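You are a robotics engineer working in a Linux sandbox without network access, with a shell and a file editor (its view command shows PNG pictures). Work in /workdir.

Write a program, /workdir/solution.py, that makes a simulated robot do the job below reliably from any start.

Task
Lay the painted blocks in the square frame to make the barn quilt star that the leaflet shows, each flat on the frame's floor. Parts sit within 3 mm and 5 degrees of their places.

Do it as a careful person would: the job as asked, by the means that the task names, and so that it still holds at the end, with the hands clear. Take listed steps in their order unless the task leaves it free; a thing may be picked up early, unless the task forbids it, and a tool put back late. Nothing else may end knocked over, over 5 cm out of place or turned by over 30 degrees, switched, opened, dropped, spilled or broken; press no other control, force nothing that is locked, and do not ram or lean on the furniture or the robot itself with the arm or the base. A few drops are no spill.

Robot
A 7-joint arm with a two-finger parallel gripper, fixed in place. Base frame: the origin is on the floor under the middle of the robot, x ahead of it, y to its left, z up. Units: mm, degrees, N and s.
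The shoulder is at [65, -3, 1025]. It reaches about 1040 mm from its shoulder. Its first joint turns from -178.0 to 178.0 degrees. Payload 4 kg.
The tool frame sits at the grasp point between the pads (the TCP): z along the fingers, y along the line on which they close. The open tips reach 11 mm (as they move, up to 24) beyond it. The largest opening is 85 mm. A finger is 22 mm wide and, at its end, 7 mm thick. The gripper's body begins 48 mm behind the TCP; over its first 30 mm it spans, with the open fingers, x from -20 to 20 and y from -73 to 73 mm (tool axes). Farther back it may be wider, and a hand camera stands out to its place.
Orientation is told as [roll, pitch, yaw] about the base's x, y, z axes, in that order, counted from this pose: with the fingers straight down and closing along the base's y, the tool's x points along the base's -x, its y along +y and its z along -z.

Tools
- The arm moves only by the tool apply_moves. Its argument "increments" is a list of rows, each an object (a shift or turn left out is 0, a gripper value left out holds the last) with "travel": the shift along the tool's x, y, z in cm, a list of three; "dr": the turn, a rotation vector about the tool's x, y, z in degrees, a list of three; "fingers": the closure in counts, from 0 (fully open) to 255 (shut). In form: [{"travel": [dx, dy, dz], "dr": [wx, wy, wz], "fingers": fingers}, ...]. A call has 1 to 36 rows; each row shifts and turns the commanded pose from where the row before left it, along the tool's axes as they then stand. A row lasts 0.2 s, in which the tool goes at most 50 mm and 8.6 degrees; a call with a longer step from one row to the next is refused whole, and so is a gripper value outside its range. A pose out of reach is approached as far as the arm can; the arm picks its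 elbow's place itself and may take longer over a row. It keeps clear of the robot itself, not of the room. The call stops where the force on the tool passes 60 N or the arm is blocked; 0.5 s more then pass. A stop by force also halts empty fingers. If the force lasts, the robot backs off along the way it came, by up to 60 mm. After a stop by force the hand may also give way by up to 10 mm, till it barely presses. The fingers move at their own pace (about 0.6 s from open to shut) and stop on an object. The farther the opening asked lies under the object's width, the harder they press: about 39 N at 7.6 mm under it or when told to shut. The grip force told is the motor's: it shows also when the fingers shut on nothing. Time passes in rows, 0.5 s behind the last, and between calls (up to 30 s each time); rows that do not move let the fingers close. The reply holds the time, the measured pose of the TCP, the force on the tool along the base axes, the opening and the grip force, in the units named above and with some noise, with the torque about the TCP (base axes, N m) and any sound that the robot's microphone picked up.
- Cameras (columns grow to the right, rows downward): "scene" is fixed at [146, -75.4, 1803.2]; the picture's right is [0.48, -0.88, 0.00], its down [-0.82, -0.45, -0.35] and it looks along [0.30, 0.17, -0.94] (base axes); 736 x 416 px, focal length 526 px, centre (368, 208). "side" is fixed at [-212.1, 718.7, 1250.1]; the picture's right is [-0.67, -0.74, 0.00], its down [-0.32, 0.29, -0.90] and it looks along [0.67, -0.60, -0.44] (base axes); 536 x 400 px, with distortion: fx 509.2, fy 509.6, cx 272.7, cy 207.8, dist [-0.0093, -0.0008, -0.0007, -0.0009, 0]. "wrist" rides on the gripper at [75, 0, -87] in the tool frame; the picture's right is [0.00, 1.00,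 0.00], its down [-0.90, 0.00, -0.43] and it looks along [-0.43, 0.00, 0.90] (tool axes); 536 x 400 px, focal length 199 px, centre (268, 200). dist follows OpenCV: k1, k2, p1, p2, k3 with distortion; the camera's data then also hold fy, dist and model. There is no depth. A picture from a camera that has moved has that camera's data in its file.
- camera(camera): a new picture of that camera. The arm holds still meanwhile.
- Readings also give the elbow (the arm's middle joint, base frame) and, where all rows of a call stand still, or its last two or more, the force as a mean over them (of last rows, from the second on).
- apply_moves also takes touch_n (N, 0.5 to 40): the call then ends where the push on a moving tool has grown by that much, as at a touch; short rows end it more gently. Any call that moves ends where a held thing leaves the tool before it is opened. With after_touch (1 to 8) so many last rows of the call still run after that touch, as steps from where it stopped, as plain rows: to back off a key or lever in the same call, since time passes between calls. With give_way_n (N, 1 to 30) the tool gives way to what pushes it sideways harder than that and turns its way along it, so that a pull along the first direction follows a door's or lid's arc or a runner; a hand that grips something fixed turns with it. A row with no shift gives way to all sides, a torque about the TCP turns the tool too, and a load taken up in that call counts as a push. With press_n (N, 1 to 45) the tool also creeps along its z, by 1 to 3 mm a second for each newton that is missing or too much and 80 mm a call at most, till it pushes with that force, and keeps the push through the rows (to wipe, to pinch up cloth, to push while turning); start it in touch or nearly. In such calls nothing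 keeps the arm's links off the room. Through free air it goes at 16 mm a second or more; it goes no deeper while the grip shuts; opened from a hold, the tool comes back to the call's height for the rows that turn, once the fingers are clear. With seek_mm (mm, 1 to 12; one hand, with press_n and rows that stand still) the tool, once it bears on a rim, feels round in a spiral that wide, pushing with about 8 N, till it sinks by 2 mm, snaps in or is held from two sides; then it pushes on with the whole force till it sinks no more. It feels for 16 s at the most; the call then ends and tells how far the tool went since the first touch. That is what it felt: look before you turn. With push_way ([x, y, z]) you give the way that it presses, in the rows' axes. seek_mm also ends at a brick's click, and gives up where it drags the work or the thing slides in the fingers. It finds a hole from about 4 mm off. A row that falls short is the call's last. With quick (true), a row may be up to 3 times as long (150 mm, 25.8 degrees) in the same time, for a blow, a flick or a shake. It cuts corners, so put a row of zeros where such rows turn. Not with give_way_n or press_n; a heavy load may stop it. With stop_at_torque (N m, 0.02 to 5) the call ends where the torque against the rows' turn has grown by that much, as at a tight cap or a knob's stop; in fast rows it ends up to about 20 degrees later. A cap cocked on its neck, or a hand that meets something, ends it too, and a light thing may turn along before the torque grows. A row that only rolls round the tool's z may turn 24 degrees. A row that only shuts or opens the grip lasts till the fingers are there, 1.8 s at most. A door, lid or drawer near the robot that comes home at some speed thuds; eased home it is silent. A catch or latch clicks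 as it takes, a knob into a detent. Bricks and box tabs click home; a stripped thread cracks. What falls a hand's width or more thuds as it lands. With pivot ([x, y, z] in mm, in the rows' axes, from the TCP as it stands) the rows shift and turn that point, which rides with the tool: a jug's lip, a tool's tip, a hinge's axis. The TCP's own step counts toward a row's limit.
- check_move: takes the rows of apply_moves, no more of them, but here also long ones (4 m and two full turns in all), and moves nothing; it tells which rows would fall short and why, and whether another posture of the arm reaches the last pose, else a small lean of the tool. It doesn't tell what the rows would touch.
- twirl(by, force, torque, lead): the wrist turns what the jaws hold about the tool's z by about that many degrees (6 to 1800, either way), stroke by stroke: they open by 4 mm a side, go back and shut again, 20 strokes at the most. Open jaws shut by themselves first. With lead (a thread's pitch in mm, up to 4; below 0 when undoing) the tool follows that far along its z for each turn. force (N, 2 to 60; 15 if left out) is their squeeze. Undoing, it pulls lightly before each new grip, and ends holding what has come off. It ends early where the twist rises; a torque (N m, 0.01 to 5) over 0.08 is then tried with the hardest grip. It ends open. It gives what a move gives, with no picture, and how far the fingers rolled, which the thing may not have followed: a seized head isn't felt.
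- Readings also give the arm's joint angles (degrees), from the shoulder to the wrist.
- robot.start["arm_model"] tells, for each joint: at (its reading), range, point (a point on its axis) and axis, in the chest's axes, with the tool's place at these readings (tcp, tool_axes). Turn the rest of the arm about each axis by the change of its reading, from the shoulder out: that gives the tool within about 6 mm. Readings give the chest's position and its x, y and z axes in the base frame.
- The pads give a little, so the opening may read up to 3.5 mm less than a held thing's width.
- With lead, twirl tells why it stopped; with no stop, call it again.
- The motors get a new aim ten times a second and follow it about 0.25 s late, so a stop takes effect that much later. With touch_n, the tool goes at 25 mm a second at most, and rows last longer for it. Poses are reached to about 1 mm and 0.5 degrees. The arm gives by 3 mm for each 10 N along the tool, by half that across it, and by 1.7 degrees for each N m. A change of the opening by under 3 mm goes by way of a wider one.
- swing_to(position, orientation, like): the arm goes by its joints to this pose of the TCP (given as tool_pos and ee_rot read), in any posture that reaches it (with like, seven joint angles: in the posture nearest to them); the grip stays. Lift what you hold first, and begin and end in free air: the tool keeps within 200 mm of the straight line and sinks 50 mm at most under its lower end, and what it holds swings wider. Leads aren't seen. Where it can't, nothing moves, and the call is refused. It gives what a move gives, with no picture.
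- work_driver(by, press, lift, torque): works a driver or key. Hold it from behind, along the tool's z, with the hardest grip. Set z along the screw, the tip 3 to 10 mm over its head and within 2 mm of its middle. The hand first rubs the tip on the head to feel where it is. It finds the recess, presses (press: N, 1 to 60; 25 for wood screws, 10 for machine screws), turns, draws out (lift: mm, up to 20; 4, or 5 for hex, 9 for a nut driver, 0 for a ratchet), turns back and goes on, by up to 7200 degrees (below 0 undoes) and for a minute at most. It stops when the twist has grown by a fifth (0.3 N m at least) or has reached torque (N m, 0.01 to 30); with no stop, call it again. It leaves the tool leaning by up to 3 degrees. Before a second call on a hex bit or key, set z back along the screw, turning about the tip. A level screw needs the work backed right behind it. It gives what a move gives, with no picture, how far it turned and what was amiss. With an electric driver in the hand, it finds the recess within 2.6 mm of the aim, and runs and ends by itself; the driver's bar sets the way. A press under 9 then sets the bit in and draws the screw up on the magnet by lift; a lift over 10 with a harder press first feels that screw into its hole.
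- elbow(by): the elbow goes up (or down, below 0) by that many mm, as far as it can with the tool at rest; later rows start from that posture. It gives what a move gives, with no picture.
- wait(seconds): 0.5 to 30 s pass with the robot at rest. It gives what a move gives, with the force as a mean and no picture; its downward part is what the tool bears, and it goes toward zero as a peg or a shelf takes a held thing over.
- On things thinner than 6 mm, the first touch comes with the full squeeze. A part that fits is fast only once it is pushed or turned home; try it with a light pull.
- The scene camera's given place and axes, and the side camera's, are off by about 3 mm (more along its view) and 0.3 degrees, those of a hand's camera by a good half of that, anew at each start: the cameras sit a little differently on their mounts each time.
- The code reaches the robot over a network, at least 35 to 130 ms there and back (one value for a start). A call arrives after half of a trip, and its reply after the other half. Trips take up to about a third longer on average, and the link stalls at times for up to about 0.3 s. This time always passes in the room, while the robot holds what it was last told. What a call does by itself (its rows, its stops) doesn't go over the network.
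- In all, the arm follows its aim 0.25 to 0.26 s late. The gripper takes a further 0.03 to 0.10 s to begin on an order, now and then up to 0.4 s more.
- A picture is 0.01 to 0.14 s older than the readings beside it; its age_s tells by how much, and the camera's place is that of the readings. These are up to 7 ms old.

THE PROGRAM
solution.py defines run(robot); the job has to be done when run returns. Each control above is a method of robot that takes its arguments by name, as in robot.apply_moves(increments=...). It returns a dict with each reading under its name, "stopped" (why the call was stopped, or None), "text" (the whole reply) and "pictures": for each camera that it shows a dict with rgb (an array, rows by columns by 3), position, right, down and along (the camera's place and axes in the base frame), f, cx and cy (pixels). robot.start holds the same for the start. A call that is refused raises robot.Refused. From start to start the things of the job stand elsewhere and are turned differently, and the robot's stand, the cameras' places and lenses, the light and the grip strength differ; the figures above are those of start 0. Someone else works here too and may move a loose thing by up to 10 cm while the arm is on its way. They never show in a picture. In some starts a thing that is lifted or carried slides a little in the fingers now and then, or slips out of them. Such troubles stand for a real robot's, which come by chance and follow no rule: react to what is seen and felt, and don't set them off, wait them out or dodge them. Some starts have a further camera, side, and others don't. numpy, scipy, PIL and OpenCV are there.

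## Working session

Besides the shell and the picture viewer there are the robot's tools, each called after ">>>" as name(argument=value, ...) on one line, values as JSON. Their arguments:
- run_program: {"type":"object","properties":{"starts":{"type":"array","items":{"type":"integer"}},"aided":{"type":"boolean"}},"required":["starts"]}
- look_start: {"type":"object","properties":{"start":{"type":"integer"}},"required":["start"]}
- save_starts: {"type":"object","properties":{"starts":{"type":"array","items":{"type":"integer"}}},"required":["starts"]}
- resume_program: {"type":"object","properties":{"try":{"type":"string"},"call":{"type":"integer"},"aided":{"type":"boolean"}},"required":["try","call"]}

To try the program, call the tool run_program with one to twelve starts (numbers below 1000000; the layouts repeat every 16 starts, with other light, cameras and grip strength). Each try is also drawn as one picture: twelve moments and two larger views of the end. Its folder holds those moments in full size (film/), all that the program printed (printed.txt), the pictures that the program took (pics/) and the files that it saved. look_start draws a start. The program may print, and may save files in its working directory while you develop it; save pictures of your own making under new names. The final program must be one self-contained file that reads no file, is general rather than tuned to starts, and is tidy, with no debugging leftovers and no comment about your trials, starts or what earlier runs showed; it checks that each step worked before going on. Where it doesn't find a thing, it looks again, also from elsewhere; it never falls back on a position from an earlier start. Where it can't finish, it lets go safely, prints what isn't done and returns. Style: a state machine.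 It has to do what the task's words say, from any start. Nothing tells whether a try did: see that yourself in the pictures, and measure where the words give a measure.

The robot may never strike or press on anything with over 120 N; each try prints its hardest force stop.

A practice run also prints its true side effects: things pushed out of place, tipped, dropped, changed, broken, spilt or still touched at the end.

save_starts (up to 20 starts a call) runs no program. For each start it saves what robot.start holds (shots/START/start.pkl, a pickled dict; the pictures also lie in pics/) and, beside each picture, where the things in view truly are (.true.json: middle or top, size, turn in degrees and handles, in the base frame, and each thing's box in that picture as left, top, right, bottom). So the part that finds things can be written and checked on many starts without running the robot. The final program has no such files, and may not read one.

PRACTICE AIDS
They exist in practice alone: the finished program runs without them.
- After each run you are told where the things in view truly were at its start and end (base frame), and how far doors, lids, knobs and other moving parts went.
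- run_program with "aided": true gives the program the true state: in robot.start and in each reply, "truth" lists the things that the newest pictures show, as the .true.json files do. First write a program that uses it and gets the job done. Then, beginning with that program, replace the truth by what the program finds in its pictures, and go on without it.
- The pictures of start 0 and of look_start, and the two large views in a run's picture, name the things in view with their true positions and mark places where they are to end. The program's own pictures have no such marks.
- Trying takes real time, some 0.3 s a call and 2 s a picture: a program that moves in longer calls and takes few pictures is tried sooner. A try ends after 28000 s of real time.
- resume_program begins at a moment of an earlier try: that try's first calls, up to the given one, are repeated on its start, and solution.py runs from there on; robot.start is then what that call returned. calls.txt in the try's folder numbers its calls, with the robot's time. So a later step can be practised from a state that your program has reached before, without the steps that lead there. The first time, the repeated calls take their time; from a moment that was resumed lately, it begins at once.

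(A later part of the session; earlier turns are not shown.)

View /workdir/v/b.png

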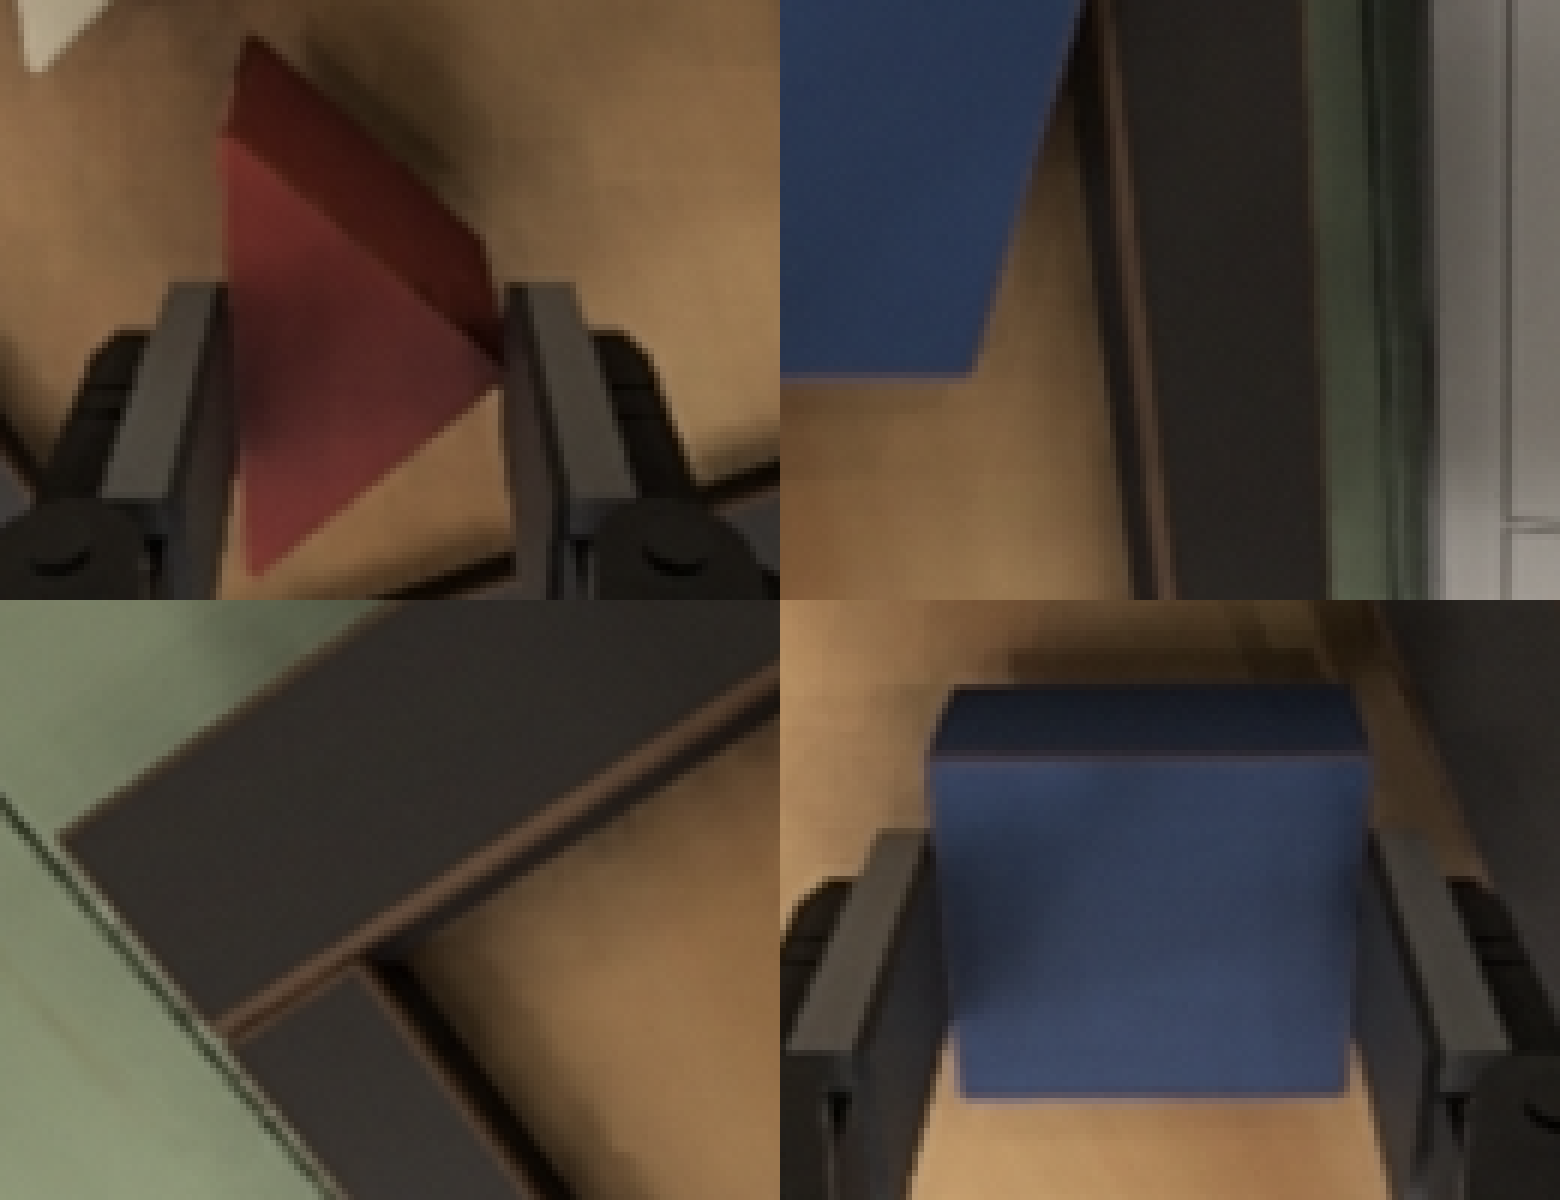

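```bash
cd /workdir; cat > dev/s1.py <<'E'
import pickle,json,numpy as np
s=pickle.load(open('shots/0/start.pkl','rb'))
print([j['range'] for j in s['arm_model']['joints']] if isinstance(s['arm_model'],dict) and 'joints' in s['arm_model'] else s['arm_model'])
print(s.keys())
for k in range(16):
    s=pickle.load(open(f'shots/{k}/start.pkl','rb'))
    T=json.load(open(f'shots/{k}/pics/000_scene.true.json'))
    T=T if isinstance(T,list) else T.get('things',T)
    P=np.array([t['centre'][:2] for t in T])-[60,0]
    az=np.degrees(np.arctan2(P[:,1],P[:,0])); r=np.hypot(*P.T)
    print(k,'frame',round(az[0]),round(r[0]),'az',round(az.min()),round(az.max()),'r',round(r.min()),round(r.max()),s['tool_pos'],s['ee_rot'],s['joint angles'])
E
python dev/s1.py
```

```text
{'at': [61.96, 16.84, -0.25, 85.6, 0.07, 77.55, 117.78], 'range': [[-175.0, 175.0], [-126.0, 126.0], [-175.0, 175.0], [2.0, 145.0], [-175.0, 175.0], [-117.0, 117.0], [-175.0, 175.0]], 'point': [[60.0, 0.0, -128.4], [64.7, -2.5, 0.0], [99.0, 48.3, 201.4], [122.0, 105.0, 402.7], [211.2, 288.1, 357.8], [259.3, 379.7, 335.0], [259.1, 379.8, 167.6]], 'axis': [[0.0, 0.0, 1.0], [-0.8827, 0.47, 0.0], [-0.1362, -0.2557, -0.9571], [-0.8846, 0.4663, 0.0013], [-0.4551, -0.864, 0.2154], [-0.8847, 0.4661, 0.0001], [0.0, -0.0002, 1.0]], 'slides': [False, False, False, False, False, False, False], 'tcp': [259.1, 379.8, 25.5], 'tool_axes': [[-1.0, 0.0001, 0.0], [0.0001, 1.0, 0.0002], [0.0, 0.0002, -1.0]]}
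dict_keys(['stopped', 'text', 'clock', 'tool_pos', 'ee_rot', 'contact_force', 'wrist_torque', 'opening', 'gripper_force', 'joint angles', 'elbow', 'chest position', 'chest axes', 'pictures', 'arm_model'])
0 frame 12 479 az -42 60 r 278 753 [258.9, 379.7, 1050.3] [0.0, 0.0, 0.0] [62.0, 16.8, -0.3, 85.6, 0.1, 77.6, 117.8]
1 frame 1 464 az -55 59 r 274 792 [487.8, 239.9, 1059.3] [0.0, 0.0, 0.0] [15.2, 27.0, -23.7, 71.1, 10.6, 84.0, 142.3]
2 frame 7 421 az -40 54 r 253 695 [432.6, 187.7, 1042.1] [0.0, 0.0, -0.1] [-1.0, 19.7, -38.6, 87.9, 12.5, 76.8, 141.2]
3 frame 49 584 az 5 89 r 380 873 [435.2, 147.6, 1041.8] [0.0, 0.0, 0.0] [-20.3, 24.0, -60.8, 90.0, 21.2, 78.6, 137.4]
4 frame 9 391 az -55 66 r 244 760 [456.5, -58.3, 1063.9] [0.0, -0.1, -0.1] [118.9, -44.2, 79.6, 90.3, 43.8, 97.0, 143.3]
5 frame 10 494 az -37 60 r 324 861 [513.6, -178.8, 986.3] [0.0, 0.0, 0.0] [4.3, 30.5, 42.2, 83.5, -20.8, 73.9, -140.3]
6 frame 9 347 az -53 59 r 347 703 [501.4, -210.0, 1002.1] [0.0, 0.0, -0.1] [-3.0, 28.8, 36.5, 81.2, -17.2, 75.6, -139.7]
7 frame 2 385 az -60 54 r 233 740 [498.7, -215.6, 1020.6] [0.0, 0.0, 0.0] [-3.8, 28.1, 36.8, 78.7, -16.8, 78.6, -139.4]
8 frame 43 574 az 0 83 r 364 794 [78.1, 368.1, 1074.2] [0.0, 0.0, 0.0] [87.0, 8.1, 0.0, 92.5, 0.0, 79.4, 93.0]
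9 frame 14 455 az -40 58 r 284 808 [357.0, 289.8, 1057.7] [0.0, 0.0, 0.0] [41.2, 14.9, -3.8, 86.9, 1.0, 78.2, 134.8]
10 frame 54 529 az 3 98 r 346 849 [470.6, 156.7, 1006.4] [0.1, -0.1, 0.0] [-10.8, 27.0, -47.9, 88.5, 20.5, 73.6, 140.2]
11 frame -2 455 az -52 57 r 305 720 [403.9, 219.7, 1080.9] [0.0, 0.0, 0.0] [7.0, 16.4, -34.6, 83.8, 9.3, 82.7, 138.3]
12 frame 7 448 az -47 55 r 260 682 [482.2, 251.1, 1001.2] [0.0, 0.0, -0.1] [17.2, 28.6, -21.9, 79.2, 10.7, 74.2, 140.5]
13 frame 51 489 az -5 92 r 434 786 [77.6, 368.1, 1087.0] [0.0, 0.0, 0.0] [87.1, 7.8, 0.0, 90.4, 0.0, 81.7, 93.0]
14 frame 8 383 az -49 60 r 309 749 [454.3, 69.1, 1057.5] [0.0, 0.0, 0.0] [-34.0, 24.2, -64.6, 88.2, 22.0, 81.5, 148.0]
15 frame 52 495 az 5 98 r 324 764 [204.9, 411.7, 1081.5] [0.0, 0.0, 0.0] [69.9, 17.2, -0.7, 79.4, 0.2, 83.4, 109.4]
```

```bash
mkdir -p /workdir/src; cd /workdir; cat > src/0_head.py <<'E'
"""Lays the painted blocks in the square frame to make the barn quilt star.

A state machine (class Job) follows the leaflet's order: blue corners, cream sides, centre, red points.
Everything is located with the hand camera by fitting prisms of known size to its pictures.
Units are mm, degrees and N; a pose is a 4 x 4 matrix in the base frame.
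"""
import itertools

import cv2
import numpy as np
from scipy.spatial.transform import Rotation

UP = np.array([0.0, 0.0, 1.0])


# ---------------------------------------------------------------- poses

def wrap(angle, period=360.0):
    return (angle + period / 2) % period - period / 2


def pose_of(place=(0, 0, 0), yaw=0.0, tilt=(0, 0, 0)):
    """The pose at a place, turned by yaw about z and then by the rotation vector tilt."""
    pose = np.eye(4)
    pose[:3, :3] = (Rotation.from_rotvec(tilt, degrees=True) * Rotation.from_euler("z", yaw, degrees=True)).as_matrix()
    pose[:3, 3] = place
    return pose


def inverse(pose):
    return np.linalg.inv(pose)


def apply(pose, points):
    """Points carried by a pose, or by each of a stack of poses."""
    return np.asarray(points, float) @ np.swapaxes(pose[..., :3, :3], -1, -2) + (
        pose[..., None, :3, 3] if pose.ndim > 2 else pose[:3, 3])


def nudged(pose, step):
    """The pose shifted by step[:3] and turned about its origin by step[3:], in base axes; steps may be stacked."""
    step = np.asarray(step, float)
    out = np.broadcast_to(pose, step.shape[:-1] + (4, 4)).copy()
    out[..., :3, :3] = Rotation.from_rotvec(step[..., 3:], degrees=True).as_matrix() @ pose[..., :3, :3]
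    out[..., :3, 3] += step[..., :3]
    return out


def difference(to, start):
    """The step that nudges start onto to."""
    turn = Rotation.from_matrix(to[:3, :3] @ start[:3, :3].T).as_rotvec(degrees=True)
    return np.concatenate([to[:3, 3] - start[:3, 3], turn])


def raised(pose, height):
    return nudged(pose, [0, 0, height, 0, 0, 0])


def yaw_and_tilt(pose):
    """The yaw and the tilt from which pose_of makes this pose."""
    axis = np.cross(UP, pose[:3, 2])
    sine = np.linalg.norm(axis)
    tilt = axis / max(sine, 1e-9) * np.degrees(np.arctan2(sine, pose[2, 2]))
    level = Rotation.from_rotvec(-tilt, degrees=True).as_matrix() @ pose[:3, :3]
    return np.degrees(np.arctan2(level[1, 0], level[0, 0])), tilt


def yaw_of(pose):
    return yaw_and_tilt(pose)[0]


def tilt_of(pose):
    return np.degrees(np.arccos(np.clip(pose[2, 2], -1, 1)))


def norm(vector):
    return np.linalg.norm(vector, axis=-1)


def heading(angle):
    return np.array([np.cos(np.radians(angle)), np.sin(np.radians(angle)), 0.0])

E
cat > src/3_arm.py <<'E'

# ---------------------------------------------------------------- the arm

FINGERS_DOWN = np.diag([-1.0, 1.0, -1.0, 1.0])
OPENINGS = [0, 18.4, 25.2, 32.1, 38, 45.4, 52, 65.5, 85]
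COUNTS = [255, 200, 180, 160, 140, 120, 100, 60, 0]
TIP_REACH = [23.8, 24.4, 23.9, 23.3, 22.7, 21.7, 20.7, 17.2, 10.7]


def tip_reach(opening):
    """How far the fingertips stand beyond the TCP."""
    return float(np.interp(opening, OPENINGS, TIP_REACH))


def hand_pose(place, yaw, tilt=(0, 0, 0)):
    return pose_of(place, yaw, tilt) @ FINGERS_DOWN


class Arm:
    """Moves the hand through poses and keeps the newest readings."""

    def __init__(self, robot):
        self.robot = robot
        start = robot.start
        joints = start["arm_model"]
        points = np.array(joints["point"]) @ np.array(start["chest axes"]) + start["chest position"]
        self.shoulder = np.append(points[0, :2], points[1, 2])
        self.take(start)
        self.aim = self.pose.copy()

    def take(self, reply):
        self.reply = reply
        self.pose = np.eye(4)
        self.pose[:3, :3] = Rotation.from_euler("xyz", reply["ee_rot"], degrees=True).as_matrix()
        self.pose[:3, 3] = reply["tool_pos"]
        self.pose = self.pose @ FINGERS_DOWN
        self.opening = reply["opening"]
        self.joints = np.array(reply["joint angles"])

    def bearing(self, place):
        """The direction and the distance of a place from the first joint's axis."""
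        offset = np.asarray(place)[..., :2] - self.shoulder[:2]
        return np.degrees(np.arctan2(offset[..., 1], offset[..., 0])), norm(offset)

    def twist(self, pose):
        """The last joint's angle at a pose, with the elbow up: 0 has the camera on the far side."""
        return wrap(180 + yaw_of(pose @ FINGERS_DOWN) - self.bearing(pose[:3, 3])[0])

    def facing(self, place, twist, lean=0.0):
        """The hand at a place with this twist, its fingers leaning outward by lean."""
        bearing = self.bearing(place)[0]
        return hand_pose(place, bearing + twist - 180, lean * heading(bearing - 90))

    def stretch(self, pose):
        """The distance from the shoulder to the wrist."""
        return norm(pose[:3, 3] - 309.5 * pose[:3, 2] - self.shoulder)

    def reaches(self, pose):
        return 272 < self.stretch(pose) < 715

    def between(self, start, end, step, turn=8.0):
        """Poses from start to end, the last joint turning the way that stays within its range."""
        (yaw, tilt), (end_yaw, end_tilt) = (yaw_and_tilt(pose @ FINGERS_DOWN) for pose in (start, end))
        swing = wrap(end_yaw - yaw)
        if abs(swing) > 30:
            swing = self.twist(end) - self.twist(start) + self.bearing(end[:3, 3])[0] - self.bearing(start[:3, 3])[0]
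        shift = end[:3, 3] - start[:3, 3]
        count = int(np.ceil(max(norm(shift) / step, np.hypot(swing, norm(end_tilt - tilt)) / turn, 1e-6)))
        return [hand_pose(start[:3, 3] + t * shift, yaw + t * swing, tilt + t * (end_tilt - tilt))
                for t in np.arange(1, count + 1) / count]

    def move(self, *targets, step=40.0, opening=None, touch=None):
        """Goes through the targets. Returns None, or why it stopped: "touch", "slip" or "blocked"."""
        path = [self.aim]
        for target in targets:
            path += self.between(path[-1], target, step)
        path += [path[-1]] * (0 if touch else 1)
        options = {"touch_n": touch} if touch else {}
        while len(path) > 1:
            leg, path = path[:37], path[36:]
            rows = [self.row(before, after, opening) for before, after in zip(leg, leg[1:])]
            self.take(self.robot.apply_moves(increments=rows, **options))
            why = self.reply["stopped"] or ("blocked" if "out of reach" in self.reply["text"] else None)
            if why:
                self.aim = self.pose.copy()
                return "touch" if "as much as was asked" in why else "slip" if "left the tool" in why else "blocked"
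            self.aim = leg[-1]
        return None

    def row(self, before, after, opening):
        relative = inverse(before) @ after
        row = {"travel": (relative[:3, 3] / 10).tolist(),
               "dr": Rotation.from_matrix(relative[:3, :3]).as_rotvec(degrees=True).tolist()}
        if opening is not None:
            row["fingers"] = int(round(np.interp(opening, OPENINGS, COUNTS)))
        return row

    def settle(self, target, within=0.4, tries=6):
        """Corrects the aim in free air until the readings agree with the target."""
        for _ in range(tries):
            error = difference(target, self.pose)
            if norm(error[:2]) < within and abs(error[2]) < 2 * within and norm(error[3:]) < 1.2 * within:
                break
            self.aim = nudged(self.aim, 0.7 * difference(self.pose, self.aim))
            why = self.move(target, step=10)
            if why:
                return why
        return None

    def fingers(self, opening):
        self.take(self.robot.apply_moves(increments=[{"fingers": int(round(np.interp(opening, OPENINGS, COUNTS)))}]))

    def unwind(self, pose):
        """Goes to a pose in free air by the joints, into the elbow-up posture."""
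        yaw_pitch = Rotation.from_matrix((pose @ FINGERS_DOWN)[:3, :3]).as_euler("xyz", degrees=True)
        like = [self.bearing(pose[:3, 3])[0], 20, 0, 80, 0, 80, self.twist(pose)]
        try:
            self.take(self.robot.swing_to(position=pose[:3, 3].tolist(), orientation=yaw_pitch.tolist(),
                                          like=[float(angle) for angle in like]))
            self.aim = self.pose.copy()
        except self.robot.Refused:
            self.move(pose)

E
cat > dev/exp1.py <<'E'

def run(robot):
    import pickle
    a=Arm(robot); out=open('out.txt','w'); log=[]
    def P(*x): print(*x,file=out,flush=True)
    def cam(tag):
        o=robot.camera(camera='wrist'); log.append((tag,dict(a.reply,pictures=o['pictures'],truth=o.get('truth')))); return o
    T=robot.start['truth']
    X=np.array([t['centre'][:2] for t in T]); az0=a.bearing(X[0])[0]
    up=a.pose.copy(); up[2,3]=1130; a.move(up)
    a.unwind(a.facing(a.shoulder+380*heading(az0)+[0,0,105],0)); P('unwind',a.joints,a.reply['text'][:200])
    # survey pictures
    for d in (0,-35,-70,35,70):
        a.move(a.facing(a.shoulder+450*heading(az0+d)+[0,0,85],0,12)); cam('survey'); P('survey',a.joints)
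    def room(t):
        d=np.linalg.norm(X-t['centre'][:2],axis=1); d[0]-=110; return np.sort(d)[1]-0.5*max(0,a.bearing(t['centre'])[1]-560)
    t=max([t for t in T if 'red' in t['name']],key=room); q=np.array(t['centre'][:2],float)
    def tr(tag):
        return min([t for t in cam(tag)['truth'] if 'red' in t['name']],key=lambda t:np.hypot(*(t['centre'][:2]-q)))
    def rel(t):
        d=apply(inverse(a.pose),t['centre'])
        return '[%.1f %.1f %.1f] yaw %.0f tilt %d open %.1f F %.0f | %s %s'%(*d,wrap(t['yaw']-a.reply['ee_rot'][2]),t['tilt'],a.opening,a.reply['gripper_force'],t['centre'],t['yaw'])
    a.move(a.facing([*q,1000],0),a.facing([*q,880],0))
    # name, centre in the piece frame, tool yaw rel, width, depth
    s=0.5**.5
    for name,c,ry,W,depth in (('V11',(0,-15),90,59,8),('V2.5',(0,-15+8.5),90,59,8),('Leg',(14.7,0) ,45,42,8),('V2.5',(0,-15+8.5),90,59,10),('Htilt',(0,0),0,30,4),('Hdrop',(0,0),0,30,3),('Hpitch',(0,0),0,30,10),('Vpitch',(0,-12),90,59,10)):
        t=tr('hover'); q=np.array(t['centre'][:2],float)
        if t['tilt']>5: P('tilted',t); break
        B=pose_of([*q,740],t['yaw'])
        if name=='Leg': c=np.array(c)+4*np.array([-s,-s]); ry=45
        g=apply(B,[*c,30-depth])
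        H=min((hand_pose(g,t['yaw']+ry+k) for k in(0,180)),key=lambda H:abs(a.twist(H)))
        if 'pitch' in name: H=H@pose_of(tilt=(0,25 if 1 else 0,0))
        H=H@pose_of([0,0,-tip_reach(W)])
        a.move(raised(H,40),opening=W+14); a.settle(raised(H,40))
        w=a.move(H,step=4,touch=5); a.settle(H); P(name,w,'\n  before',rel(tr('at')),np.round(a.pose[:3,0],2))
        a.fingers(0); P('  held',rel(tr('held')))
        a.move(raised(H,30)); P('  lifted',rel(tr('lifted')))
        for k in range(2):
            a.move(nudged(H,[-80,0,30,0,0,20])); a.move(raised(H,30)); a.take(robot.wait(seconds=8))
        P('  carried',rel(tr('carried')))
        if name=='Htilt':
            piv=B@pose_of([0,-15,0]); H=piv@pose_of(tilt=(9,0,0))@inverse(piv)@H
        a.move(raised(H,4)); a.settle(raised(H,4))
        if name!='Hdrop': w=a.move(raised(H,-4),step=1.5,touch=2.5)
        P('  down',w,rel(tr('down')),a.reply['contact_force'])
        a.fingers(W+7+(5 if name=='Htilt' else 0)); P('  released',rel(tr('released')))
        a.move(raised(a.aim,70))
    pickle.dump(log,open('log.pkl','wb'))
E
cat src/0_head.py src/3_arm.py dev/exp1.py > solution.py
```

```text
(no output)
```

>>> run_program(starts=[4,10], aided=true)

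```text
start 4: the program ran to its end; ended at 379 s after 243 calls; force stops 0; side effects: none; picture: runs/010_start4/film.png
truly, at the start (base frame, mm): square quilt frame middle [446.0, 64.0, 757.0], turned -86.0 degrees; blue square block middle [324.0, -376.0, 749.0], turned 68.0 degrees; large cream triangle middle [684.0, -248.0, 749.0], turned 80.0 degrees; small red triangle middle [451.0, -177.0, 755.0], turned 175.0 degrees; small red triangle middle [628.0, 110.0, 755.0], turned -107.0 degrees; blue square block middle [323.0, 585.0, 749.0], turned -164.0 degrees; large cream triangle middle [373.0, -276.0, 749.0], turned 95.0 degrees; small red triangle middle [516.0, -290.0, 755.0], turned 178.0 degrees; small red triangle middle [574.0, -126.0, 755.0], turned 129.0 degrees; blue square block middle [298.0, 283.0, 749.0], turned 116.0 degrees; large cream triangle middle [667.0, 457.0, 749.0], turned -155.0 degrees; small red triangle middle [665.0, 347.0, 755.0], turned -52.0 degrees; small red triangle middle [397.0, 440.0, 755.0], turned -116.0 degrees; blue square block middle [280.0, 106.0, 749.0], turned 98.0 degrees; large cream triangle middle [478.0, 261.0, 749.0], turned -112.0 degrees; small red triangle middle [388.0, 291.0, 755.0], turned -81.0 degrees
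truly, at the end (base frame, mm): square quilt frame middle [446.0, 64.0, 757.0], turned -86.0 degrees; blue square block middle [324.0, -376.0, 749.0], turned 68.0 degrees; large cream triangle middle [684.0, -248.0, 749.0], turned 80.0 degrees; small red triangle middle [451.0, -177.0, 755.0], turned 175.0 degrees; small red triangle middle [628.0, 110.0, 755.0], turned -107.0 degrees; blue square block middle [323.0, 585.0, 749.0], turned -164.0 degrees; large cream triangle middle [373.0, -276.0, 749.0], turned 95.0 degrees; small red triangle middle [516.0, -290.0, 755.0], turned 178.0 degrees; small red triangle middle [574.0, -126.0, 755.0], turned 129.0 degrees; blue square block middle [298.0, 283.0, 749.0], turned 116.0 degrees; large cream triangle middle [667.0, 457.0, 749.0], turned -155.0 degrees; small red triangle middle [665.0, 347.0, 755.0], turned -52.0 degrees; small red triangle middle [388.0, 446.0, 755.0], turned -111.0 degrees; blue square block middle [280.0, 106.0, 749.0], turned 98.0 degrees; large cream triangle middle [478.0, 261.0, 749.0], turned -112.0 degrees; small red triangle middle [388.0, 291.0, 755.0], turned -81.0 degrees

start 10: the program ran to its end; ended at 396 s after 267 calls; force stops 0; side effects: none; picture: runs/010_start10/film.png
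truly, at the start (base frame, mm): square quilt frame middle [372.0, 427.0, 757.0], turned -125.0 degrees; blue square block middle [540.0, 333.0, 749.0], turned 53.0 degrees; large cream triangle middle [596.0, 166.0, 749.0], turned 71.0 degrees; small red triangle middle [611.0, 287.0, 755.0], turned -123.0 degrees; small red triangle middle [304.0, 254.0, 755.0], turned -44.0 degrees; blue square block middle [13.0, 457.0, 749.0], turned -138.0 degrees; large cream triangle middle [516.0, 26.0, 749.0], turned 18.0 degrees; small red triangle middle [669.0, 105.0, 755.0], turned -132.0 degrees; small red triangle middle [488.0, 268.0, 755.0], turned 165.0 degrees; blue square block middle [223.0, 305.0, 749.0], turned -95.0 degrees; large cream triangle middle [297.0, 620.0, 749.0], turned 70.0 degrees; small red triangle middle [257.0, 826.0, 755.0], turned 106.0 degrees; small red triangle middle [231.0, 560.0, 755.0], turned 115.0 degrees; blue square block middle [-37.0, 734.0, 749.0], turned 178.0 degrees; large cream triangle middle [63.0, 590.0, 749.0], turned 113.0 degrees; small red triangle middle [213.0, 658.0, 755.0], turned 56.0 degrees
truly, at the end (base frame, mm): square quilt frame middle [356.0, 430.0, 757.0], turned -131.0 degrees; blue square block middle [540.0, 333.0, 749.0], turned 53.0 degrees; large cream triangle middle [596.0, 166.0, 749.0], turned 71.0 degrees; small red triangle middle [611.0, 287.0, 755.0], turned -123.0 degrees; small red triangle middle [304.0, 254.0, 755.0], turned -44.0 degrees; blue square block middle [13.0, 457.0, 749.0], turned -138.0 degrees; large cream triangle middle [516.0, 26.0, 749.0], turned 18.0 degrees; small red triangle middle [669.0, 105.0, 755.0], turned -132.0 degrees; small red triangle middle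 [486.0, 263.0, 755.0], turned 167.0 degrees; blue square block middle [223.0, 305.0, 749.0], turned -95.0 degrees; large cream triangle middle [297.0, 620.0, 749.0], turned 70.0 degrees; small red triangle middle [257.0, 826.0, 755.0], turned 106.0 degrees; small red triangle middle [231.0, 560.0, 755.0], turned 115.0 degrees; blue square block middle [-37.0, 734.0, 749.0], turned 178.0 degrees; large cream triangle middle [63.0, 590.0, 749.0], turned 113.0 degrees; small red triangle middle [213.0, 658.0, 755.0], turned 56.0 degrees
```

```bash
cd /workdir; cat runs/010_start4/out.txt | cut -c1-150; grep -v -e before -e survey runs/010_start10/out.txt | cut -c1-150
```

```text
unwind [ 3.3  9.  -7.  81.2  0.9 89.6 -0.7] clock: 9.5
tool_pos: [434.5, 62.0, 1130.3]
ee_rot: [-0.2, 0.3, -170.4]
contact_force: [-0.7, 0.8, 0.5]
wrist_torque: [0.0, 0.02, -0.03]
opening: 85.2
gripper_force: 0.0
joint angles: [3.3, 9.0, -7.0, 
survey [ 3.6 10.3 -6.9 84.5  1.5 73.7 -1.4]
survey [-17.5   9.7  10.   85.2  -1.6  73.4   1.7]
survey [-38.9   9.9  26.9  85.3  -5.3  74.    5. ]
survey [ 17.4  13.1 -34.7  83.6   9.1  74.   -8.1]
survey [ 43.4  15.4 -47.8  83.3  13.9  74.8 -12.1]
V11 None 
  before [14.6 -0.0 25.5] yaw 90 tilt 0 open 73.3 F 0 | [397.0, 440.0, 755.0] -116.0 [ 0.9  -0.44  0.  ]
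  held [14.8 0.3 26.7] yaw 90 tilt 0 open 58.4 F 24 | [397.0, 440.0, 755.0] -116.0
  lifted [14.7 0.7 26.7] yaw 90 tilt 0 open 58.4 F 24 | [397.0, 439.0, 784.0] -116.0
  carried [14.9 -0.1 26.6] yaw 90 tilt 0 open 58.4 F 23 | [397.0, 440.0, 784.0] -116.0
  down touch [15.2 -0.2 26.9] yaw 90 tilt 0 open 58.4 F 24 | [397.0, 440.0, 755.0] -116.0 [0.0, 0.5, -0.1]
  released [14.4 0.3 26.9] yaw 90 tilt 0 open 66.3 F 0 | [396.0, 440.0, 755.0] -116.0
V2.5 None 
  before [6.4 -0.2 26.1] yaw 90 tilt 0 open 73.4 F 0 | [396.0, 440.0, 755.0] -116.0 [ 0.9  -0.44  0.  ]
  held [6.8 0.6 26.5] yaw 90 tilt 0 open 58.3 F 24 | [396.0, 439.0, 755.0] -116.0
  lifted [7.1 0.5 26.4] yaw 90 tilt 0 open 58.3 F 24 | [397.0, 439.0, 785.0] -116.0
  carried [7.1 0.2 26.8] yaw 89 tilt 0 open 58.3 F 23 | [396.0, 439.0, 784.0] -117.0
  down touch [7.6 0.4 26.6] yaw 89 tilt 0 open 58.3 F 24 | [397.0, 440.0, 755.0] -117.0 [-0.3, 0.3, -0.4]
  released [6.7 0.9 26.6] yaw 89 tilt 0 open 66.5 F 0 | [396.0, 440.0, 755.0] -117.0
Leg None 
  before [6.3 10.4 28.6] yaw -45 tilt 0 open 56.5 F 0 | [396.0, 440.0, 755.0] -117.0 [-0.31  0.95  0.01]
  held [7.6 9.7 29.0] yaw -46 tilt 0 open 42.5 F 24 | [395.0, 441.0, 755.0] -118.0
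  lifted [7.3 9.9 29.1] yaw -46 tilt 0 open 42.5 F 24 | [395.0, 441.0, 785.0] -118.0
  carried [6.7 9.2 28.7] yaw -46 tilt 0 open 42.2 F 24 | [395.0, 440.0, 785.0] -118.0
  down touch [6.4 10.0 28.9] yaw -46 tilt 0 open 42.2 F 24 | [396.0, 440.0, 755.0] -118.0 [0.0, -0.8, 0.5]
  released [6.4 10.0 28.9] yaw -46 tilt 0 open 49.2 F 0 | [396.0, 440.0, 755.0] -118.0
V2.5 None 
  before [6.3 0.4 23.7] yaw 90 tilt 0 open 73.1 F 0 | [396.0, 440.0, 755.0] -118.0 [ 0.88 -0.47 -0.  ]
  held [5.9 -0.5 23.9] yaw 91 tilt 0 open 58.2 F 24 | [396.0, 441.0, 755.0] -117.0
  lifted [5.9 0.1 24.1] yaw 91 tilt 0 open 58.2 F 23 | [395.0, 441.0, 784.0] -117.0
  carried [6.6 0.3 24.0] yaw 91 tilt 0 open 58.2 F 24 | [396.0, 440.0, 785.0] -117.0
  down touch [5.9 -0.4 23.8] yaw 90 tilt 0 open 58.2 F 24 | [396.0, 441.0, 755.0] -118.0 [0.3, 0.3, -0.1]
  released [5.9 -0.4 23.8] yaw 90 tilt 0 open 66.5 F 0 | [396.0, 441.0, 755.0] -118.0
Htilt None 
  before [-0.1 0.0 34.3] yaw 0 tilt 0 open 44.6 F 0 | [396.0, 441.0, 755.0] -118.0 [ 0.47  0.88 -0.  ]
  held [-0.0 0.1 34.7] yaw 0 tilt 1 open 30.6 F 24 | [396.0, 441.0, 755.0] -118.0
  lifted [-0.8 0.8 35.0] yaw 0 tilt 1 open 30.6 F 24 | [397.0, 441.0, 785.0] -118.0
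  carried [-0.7 0.2 34.6] yaw 0 tilt 1 open 30.6 F 24 | [396.0, 440.0, 785.0] -118.0
  down touch [-0.8 -0.3 34.3] yaw 0 tilt 8 open 30.6 F 24 | [393.0, 442.0, 757.0] -118.0 [0.5, 0.2, -1.0]
  released [0.0 3.2 36.9] yaw 0 tilt 0 open 42.3 F 0 | [397.0, 440.0, 755.0] -118.0
Hdrop None 
  before [0.2 -0.4 35.7] yaw 0 tilt 0 open 43.6 F 0 | [397.0, 440.0, 755.0] -118.0 [0.47 0.88 0.  ]
  held [0.2 -11.6 38.7] yaw 6 tilt 0 open 0.1 F 18 | [388.0, 446.0, 755.0] -112.0
  lifted [-0.8 -11.7 66.0] yaw 6 tilt 0 open 0.1 F 18 | [387.0, 446.0, 755.0] -112.0
  carried [0.8 -11.6 66.7] yaw 6 tilt 0 open 0.1 F 18 | [387.0, 446.0, 755.0] -112.0
  down None [1.0 -11.4 39.5] yaw 6 tilt 0 open 0.1 F 18 | [387.0, 446.0, 755.0] -112.0 [-0.3, 0.1, 0.6]
  released [0.7 -12.5 39.5] yaw 6 tilt 0 open 36.9 F 0 | [387.0, 446.0, 755.0] -112.0
Hpitch None 
  before [-2.1 0.4 28.0] yaw 0 tilt 0 open 44.1 F 0 | [387.0, 446.0, 755.0] -112.0 [0.34 0.84 0.42]
  held [-1.2 0.0 28.4] yaw 1 tilt 1 open 30.5 F 24 | [387.0, 447.0, 755.0] -111.0
  lifted [-2.0 0.1 28.3] yaw 1 tilt 1 open 30.5 F 24 | [387.0, 446.0, 786.0] -111.0
  carried [-2.3 0.0 28.7] yaw 1 tilt 0 open 30.5 F 24 | [387.0, 447.0, 785.0] -111.0
  down touch [-1.4 -0.0 28.4] yaw 1 tilt 0 open 30.5 F 24 | [388.0, 446.0, 755.0] -111.0 [-0.3, -1.0, -0.7]
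  released [-1.7 -0.9 28.2] yaw 1 tilt 0 open 37.2 F 0 | [387.0, 446.0, 755.0] -111.0
Vpitch None 
  before [9.4 -0.0 28.0] yaw 90 tilt 0 open 73.2 F 0 | [387.0, 446.0, 755.0] -111.0 [ 0.85 -0.33  0.42]
  held [10.4 -0.6 28.4] yaw 90 tilt 0 open 58.5 F 24 | [388.0, 446.0, 755.0] -111.0
  lifted [10.1 0.6 28.2] yaw 90 tilt 0 open 58.5 F 24 | [387.0, 446.0, 786.0] -111.0
  carried [10.4 0.4 28.3] yaw 90 tilt 0 open 58.5 F 24 | [388.0, 445.0, 785.0] -111.0
  down touch [10.5 -0.1 28.4] yaw 90 tilt 0 open 58.5 F 24 | [388.0, 446.0, 755.0] -111.0 [-1.0, -0.6, 0.2]
  released [10.5 -0.3 28.4] yaw 90 tilt 0 open 66.2 F 0 | [388.0, 446.0, 755.0] -111.0
unwind [49.3  9.4 -5.5 80.9  1.  90.1 -0.9] clock: 9.6
tool_pos: [283.9, 307.1, 1129.7]
ee_rot: [0.1, -0.2, -126.2]
contact_force: [1.0, 0.8, -1.3]
wrist_torque: [0.01, 0.02, 0.01]
opening: 85.2
gripper_force: 0.0
joint angles: [49.3, 9.4, -5.5
V11 None 
  held [-14.8 -0.1 26.1] yaw -90 tilt 0 open 58.6 F 38 | [488.0, 268.0, 755.0] 165.0
  lifted [-14.9 -0.3 25.9] yaw -90 tilt 0 open 58.6 F 37 | [487.0, 268.0, 784.0] 165.0
  carried [-14.8 -0.3 26.2] yaw -90 tilt 0 open 58.6 F 38 | [488.0, 271.0, 786.0] 165.0
  down touch [-15.4 -0.0 25.7] yaw -90 tilt 0 open 58.6 F 38 | [488.0, 268.0, 755.0] 165.0 [0.5, -0.1, 0.1]
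  released [-14.8 0.7 25.8] yaw -90 tilt 0 open 66.0 F 0 | [488.0, 269.0, 755.0] 165.0
V2.5 None 
  held [-6.8 0.2 25.9] yaw -90 tilt 0 open 58.4 F 38 | [488.0, 269.0, 755.0] 165.0
  lifted [-7.0 -0.1 26.6] yaw -90 tilt 0 open 58.4 F 38 | [489.0, 268.0, 785.0] 165.0
  carried [-7.4 0.5 26.3] yaw -90 tilt 0 open 58.4 F 38 | [489.0, 266.0, 784.0] 165.0
  down touch [-7.2 0.2 26.3] yaw -90 tilt 0 open 58.4 F 38 | [488.0, 268.0, 755.0] 165.0 [0.7, 0.9, 0.3]
  released [-7.2 -0.1 26.3] yaw -90 tilt 0 open 65.9 F 0 | [488.0, 268.0, 755.0] 165.0
Leg None 
  held [7.0 9.7 28.8] yaw -44 tilt 0 open 42.2 F 38 | [488.0, 269.0, 755.0] 166.0
  lifted [6.5 10.0 29.5] yaw -44 tilt 0 open 42.2 F 38 | [486.0, 268.0, 786.0] 166.0
  carried [6.6 10.0 29.4] yaw -44 tilt 0 open 42.2 F 38 | [487.0, 271.0, 782.0] 166.0
  down touch [6.3 9.2 29.0] yaw -44 tilt 0 open 42.2 F 38 | [488.0, 268.0, 755.0] 166.0 [0.1, 0.2, 0.1]
  released [6.3 9.2 29.0] yaw -44 tilt 0 open 48.6 F 0 | [488.0, 268.0, 755.0] 166.0
V2.5 None 
  held [-7.8 -0.5 24.4] yaw -90 tilt 0 open 58.4 F 38 | [487.0, 267.0, 755.0] 166.0
  lifted [-7.1 0.1 24.0] yaw -90 tilt 0 open 58.4 F 37 | [487.0, 268.0, 785.0] 166.0
  carried [-7.4 0.0 24.0] yaw -90 tilt 0 open 58.4 F 37 | [487.0, 267.0, 786.0] 166.0
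  down touch [-6.9 0.4 24.5] yaw -90 tilt 0 open 58.4 F 37 | [488.0, 267.0, 755.0] 166.0 [-1.1, -0.3, 0.5]
  released [-5.9 -1.1 24.4] yaw -90 tilt 0 open 65.9 F 0 | [487.0, 267.0, 755.0] 166.0
Htilt None 
  held [-0.3 -0.4 35.0] yaw -0 tilt 0 open 30.3 F 38 | [487.0, 267.0, 755.0] 166.0
  lifted [-0.4 0.1 34.5] yaw -0 tilt 0 open 30.3 F 37 | [487.0, 266.0, 785.0] 166.0
  carried [0.4 0.3 35.2] yaw -0 tilt 0 open 30.3 F 38 | [487.0, 268.0, 784.0] 166.0
  down touch [0.3 -0.4 34.8] yaw 0 tilt 9 open 30.3 F 38 | [488.0, 270.0, 757.0] 166.0 [0.1, 0.5, 1.3]
  released [1.0 2.9 37.5] yaw 0 tilt 0 open 42.0 F 0 | [487.0, 265.0, 755.0] 166.0
Hdrop None 
  held [-0.6 0.2 38.8] yaw 1 tilt 0 open 0.0 F 28 | [487.0, 264.0, 755.0] 167.0
  lifted [-0.0 2.4 58.9] yaw 1 tilt 0 open 0.0 F 26 | [487.0, 264.0, 755.0] 167.0
  carried [-0.6 0.8 64.9] yaw 1 tilt 0 open 0.0 F 26 | [487.0, 264.0, 755.0] 167.0
  down None [-0.4 1.2 38.9] yaw 1 tilt 0 open 0.0 F 26 | [487.0, 264.0, 755.0] 167.0 [-0.3, 0.1, -0.4]
  released [-0.6 1.0 39.1] yaw 1 tilt 0 open 36.9 F 0 | [487.0, 264.0, 755.0] 167.0
Hpitch None 
  held [-2.1 -0.2 27.7] yaw 0 tilt 0 open 30.7 F 38 | [487.0, 264.0, 755.0] 167.0
  lifted [-2.0 0.3 27.3] yaw 0 tilt 0 open 30.7 F 38 | [487.0, 264.0, 786.0] 167.0
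  carried [-2.3 -0.3 28.1] yaw 0 tilt 1 open 30.7 F 38 | [484.0, 263.0, 783.0] 167.0
  down touch [-2.1 0.2 27.9] yaw 0 tilt 1 open 30.7 F 38 | [487.0, 264.0, 755.0] 167.0 [-1.3, 0.4, 1.1]
  released [-1.9 -1.1 28.1] yaw 0 tilt 0 open 37.5 F 0 | [487.0, 264.0, 755.0] 167.0
Vpitch None 
  held [-12.7 0.2 18.8] yaw -90 tilt 0 open 58.3 F 38 | [487.0, 264.0, 755.0] 167.0
  lifted [-13.6 -0.6 18.8] yaw -90 tilt 0 open 58.3 F 38 | [487.0, 264.0, 787.0] 167.0
  carried [-13.4 0.1 18.4] yaw -90 tilt 0 open 58.3 F 37 | [488.0, 264.0, 787.0] 167.0
  down touch [-12.8 -0.1 18.6] yaw -90 tilt 0 open 58.3 F 38 | [486.0, 263.0, 755.0] 167.0 [-0.6, -0.9, 0.0]
  released [-13.0 0.1 18.7] yaw -90 tilt 0 open 65.9 F 0 | [486.0, 263.0, 755.0] 167.0
```

```bash
cd /workdir; cat > dev/c1.py <<'E'
import pickle,cv2,numpy as np,glob
def ref(a,b,start=(-0.05,-0.22)):
    c=np.array(start)
    for r in (0.12,0.1,0.07,0.05,0.05):
        m=np.hypot(a-c[0],b-c[1])<r
        c=np.array([a[m].mean(),b[m].mean()])
    return c,m
tiles=[]
for f,idx in (('runs/006_start3',(0,22,31)),('runs/006_start5',(0,22,31)),('runs/006_start0',(0,1,9)),('runs/010_start4',(0,2,7)),('runs/010_start10',(0,2,7))):
    L=pickle.load(open(f+'/log.pkl','rb'))
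    P=[o['pictures']['wrist']['rgb'] for t,o in L if o.get('pictures') and 'wrist' in o['pictures']]
    for i in idx:
        im=cv2.GaussianBlur(P[i].astype(np.float32),(0,0),0.6); l=np.log(im+4)
        a=l[...,0]-l[...,1]; b=l[...,2]-l[...,1]
        c,m=ref(a,b); lum=l[...,1]-np.median(l[...,1][m]); print(f,i,c.round(3),round(m.mean(),2),np.exp(np.median(l[...,1][m])).round())
        if i==idx[0] or i==idx[1] and '006_start0' not in f and '010' not in f:
            g=(a-c[0])+(b-c[1]); w=(a-c[0])-(b-c[1])
            tiles.append(np.hstack([P[i][...,::-1],cv2.applyColorMap(np.clip((g+0.2)/0.8*255,0,255).astype(np.uint8),cv2.COLORMAP_TURBO),cv2.applyColorMap(np.clip((w+0.6)/1.6*255,0,255).astype(np.uint8),cv2.COLORMAP_TURBO)])[:300])
cv2.imwrite('v/b.png',np.vstack([tiles[i] for i in (0,1,3,5,6)]))
E
python dev/c1.py
```

```text
runs/006_start3 0 [-0.043 -0.216] 0.23 129.0
runs/006_start3 22 [-0.043 -0.223] 0.27 127.0
runs/006_start3 31 [-0.042 -0.204] 0.2 136.0
runs/006_start5 0 [-0.042 -0.207] 0.22 131.0
runs/006_start5 22 [-0.041 -0.199] 0.26 153.0
runs/006_start5 31 [-0.043 -0.205] 0.22 129.0
runs/006_start0 0 [ 0.018 -0.263] 0.24 110.0
runs/006_start0 1 [ 0.019 -0.261] 0.27 107.0
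runs/006_start0 9 [ 0.018 -0.248] 0.28 116.0
runs/010_start4 0 [-0.011 -0.235] 0.4 117.0
runs/010_start4 2 [-0.012 -0.236] 0.22 120.0
runs/010_start4 7 [-0.012 -0.234] 0.6 103.0
runs/010_start10 0 [-0.081 -0.214] 0.38 136.0
runs/010_start10 2 [-0.079 -0.217] 0.19 140.0
runs/010_start10 7 [-0.074 -0.205] 0.4 117.0
```

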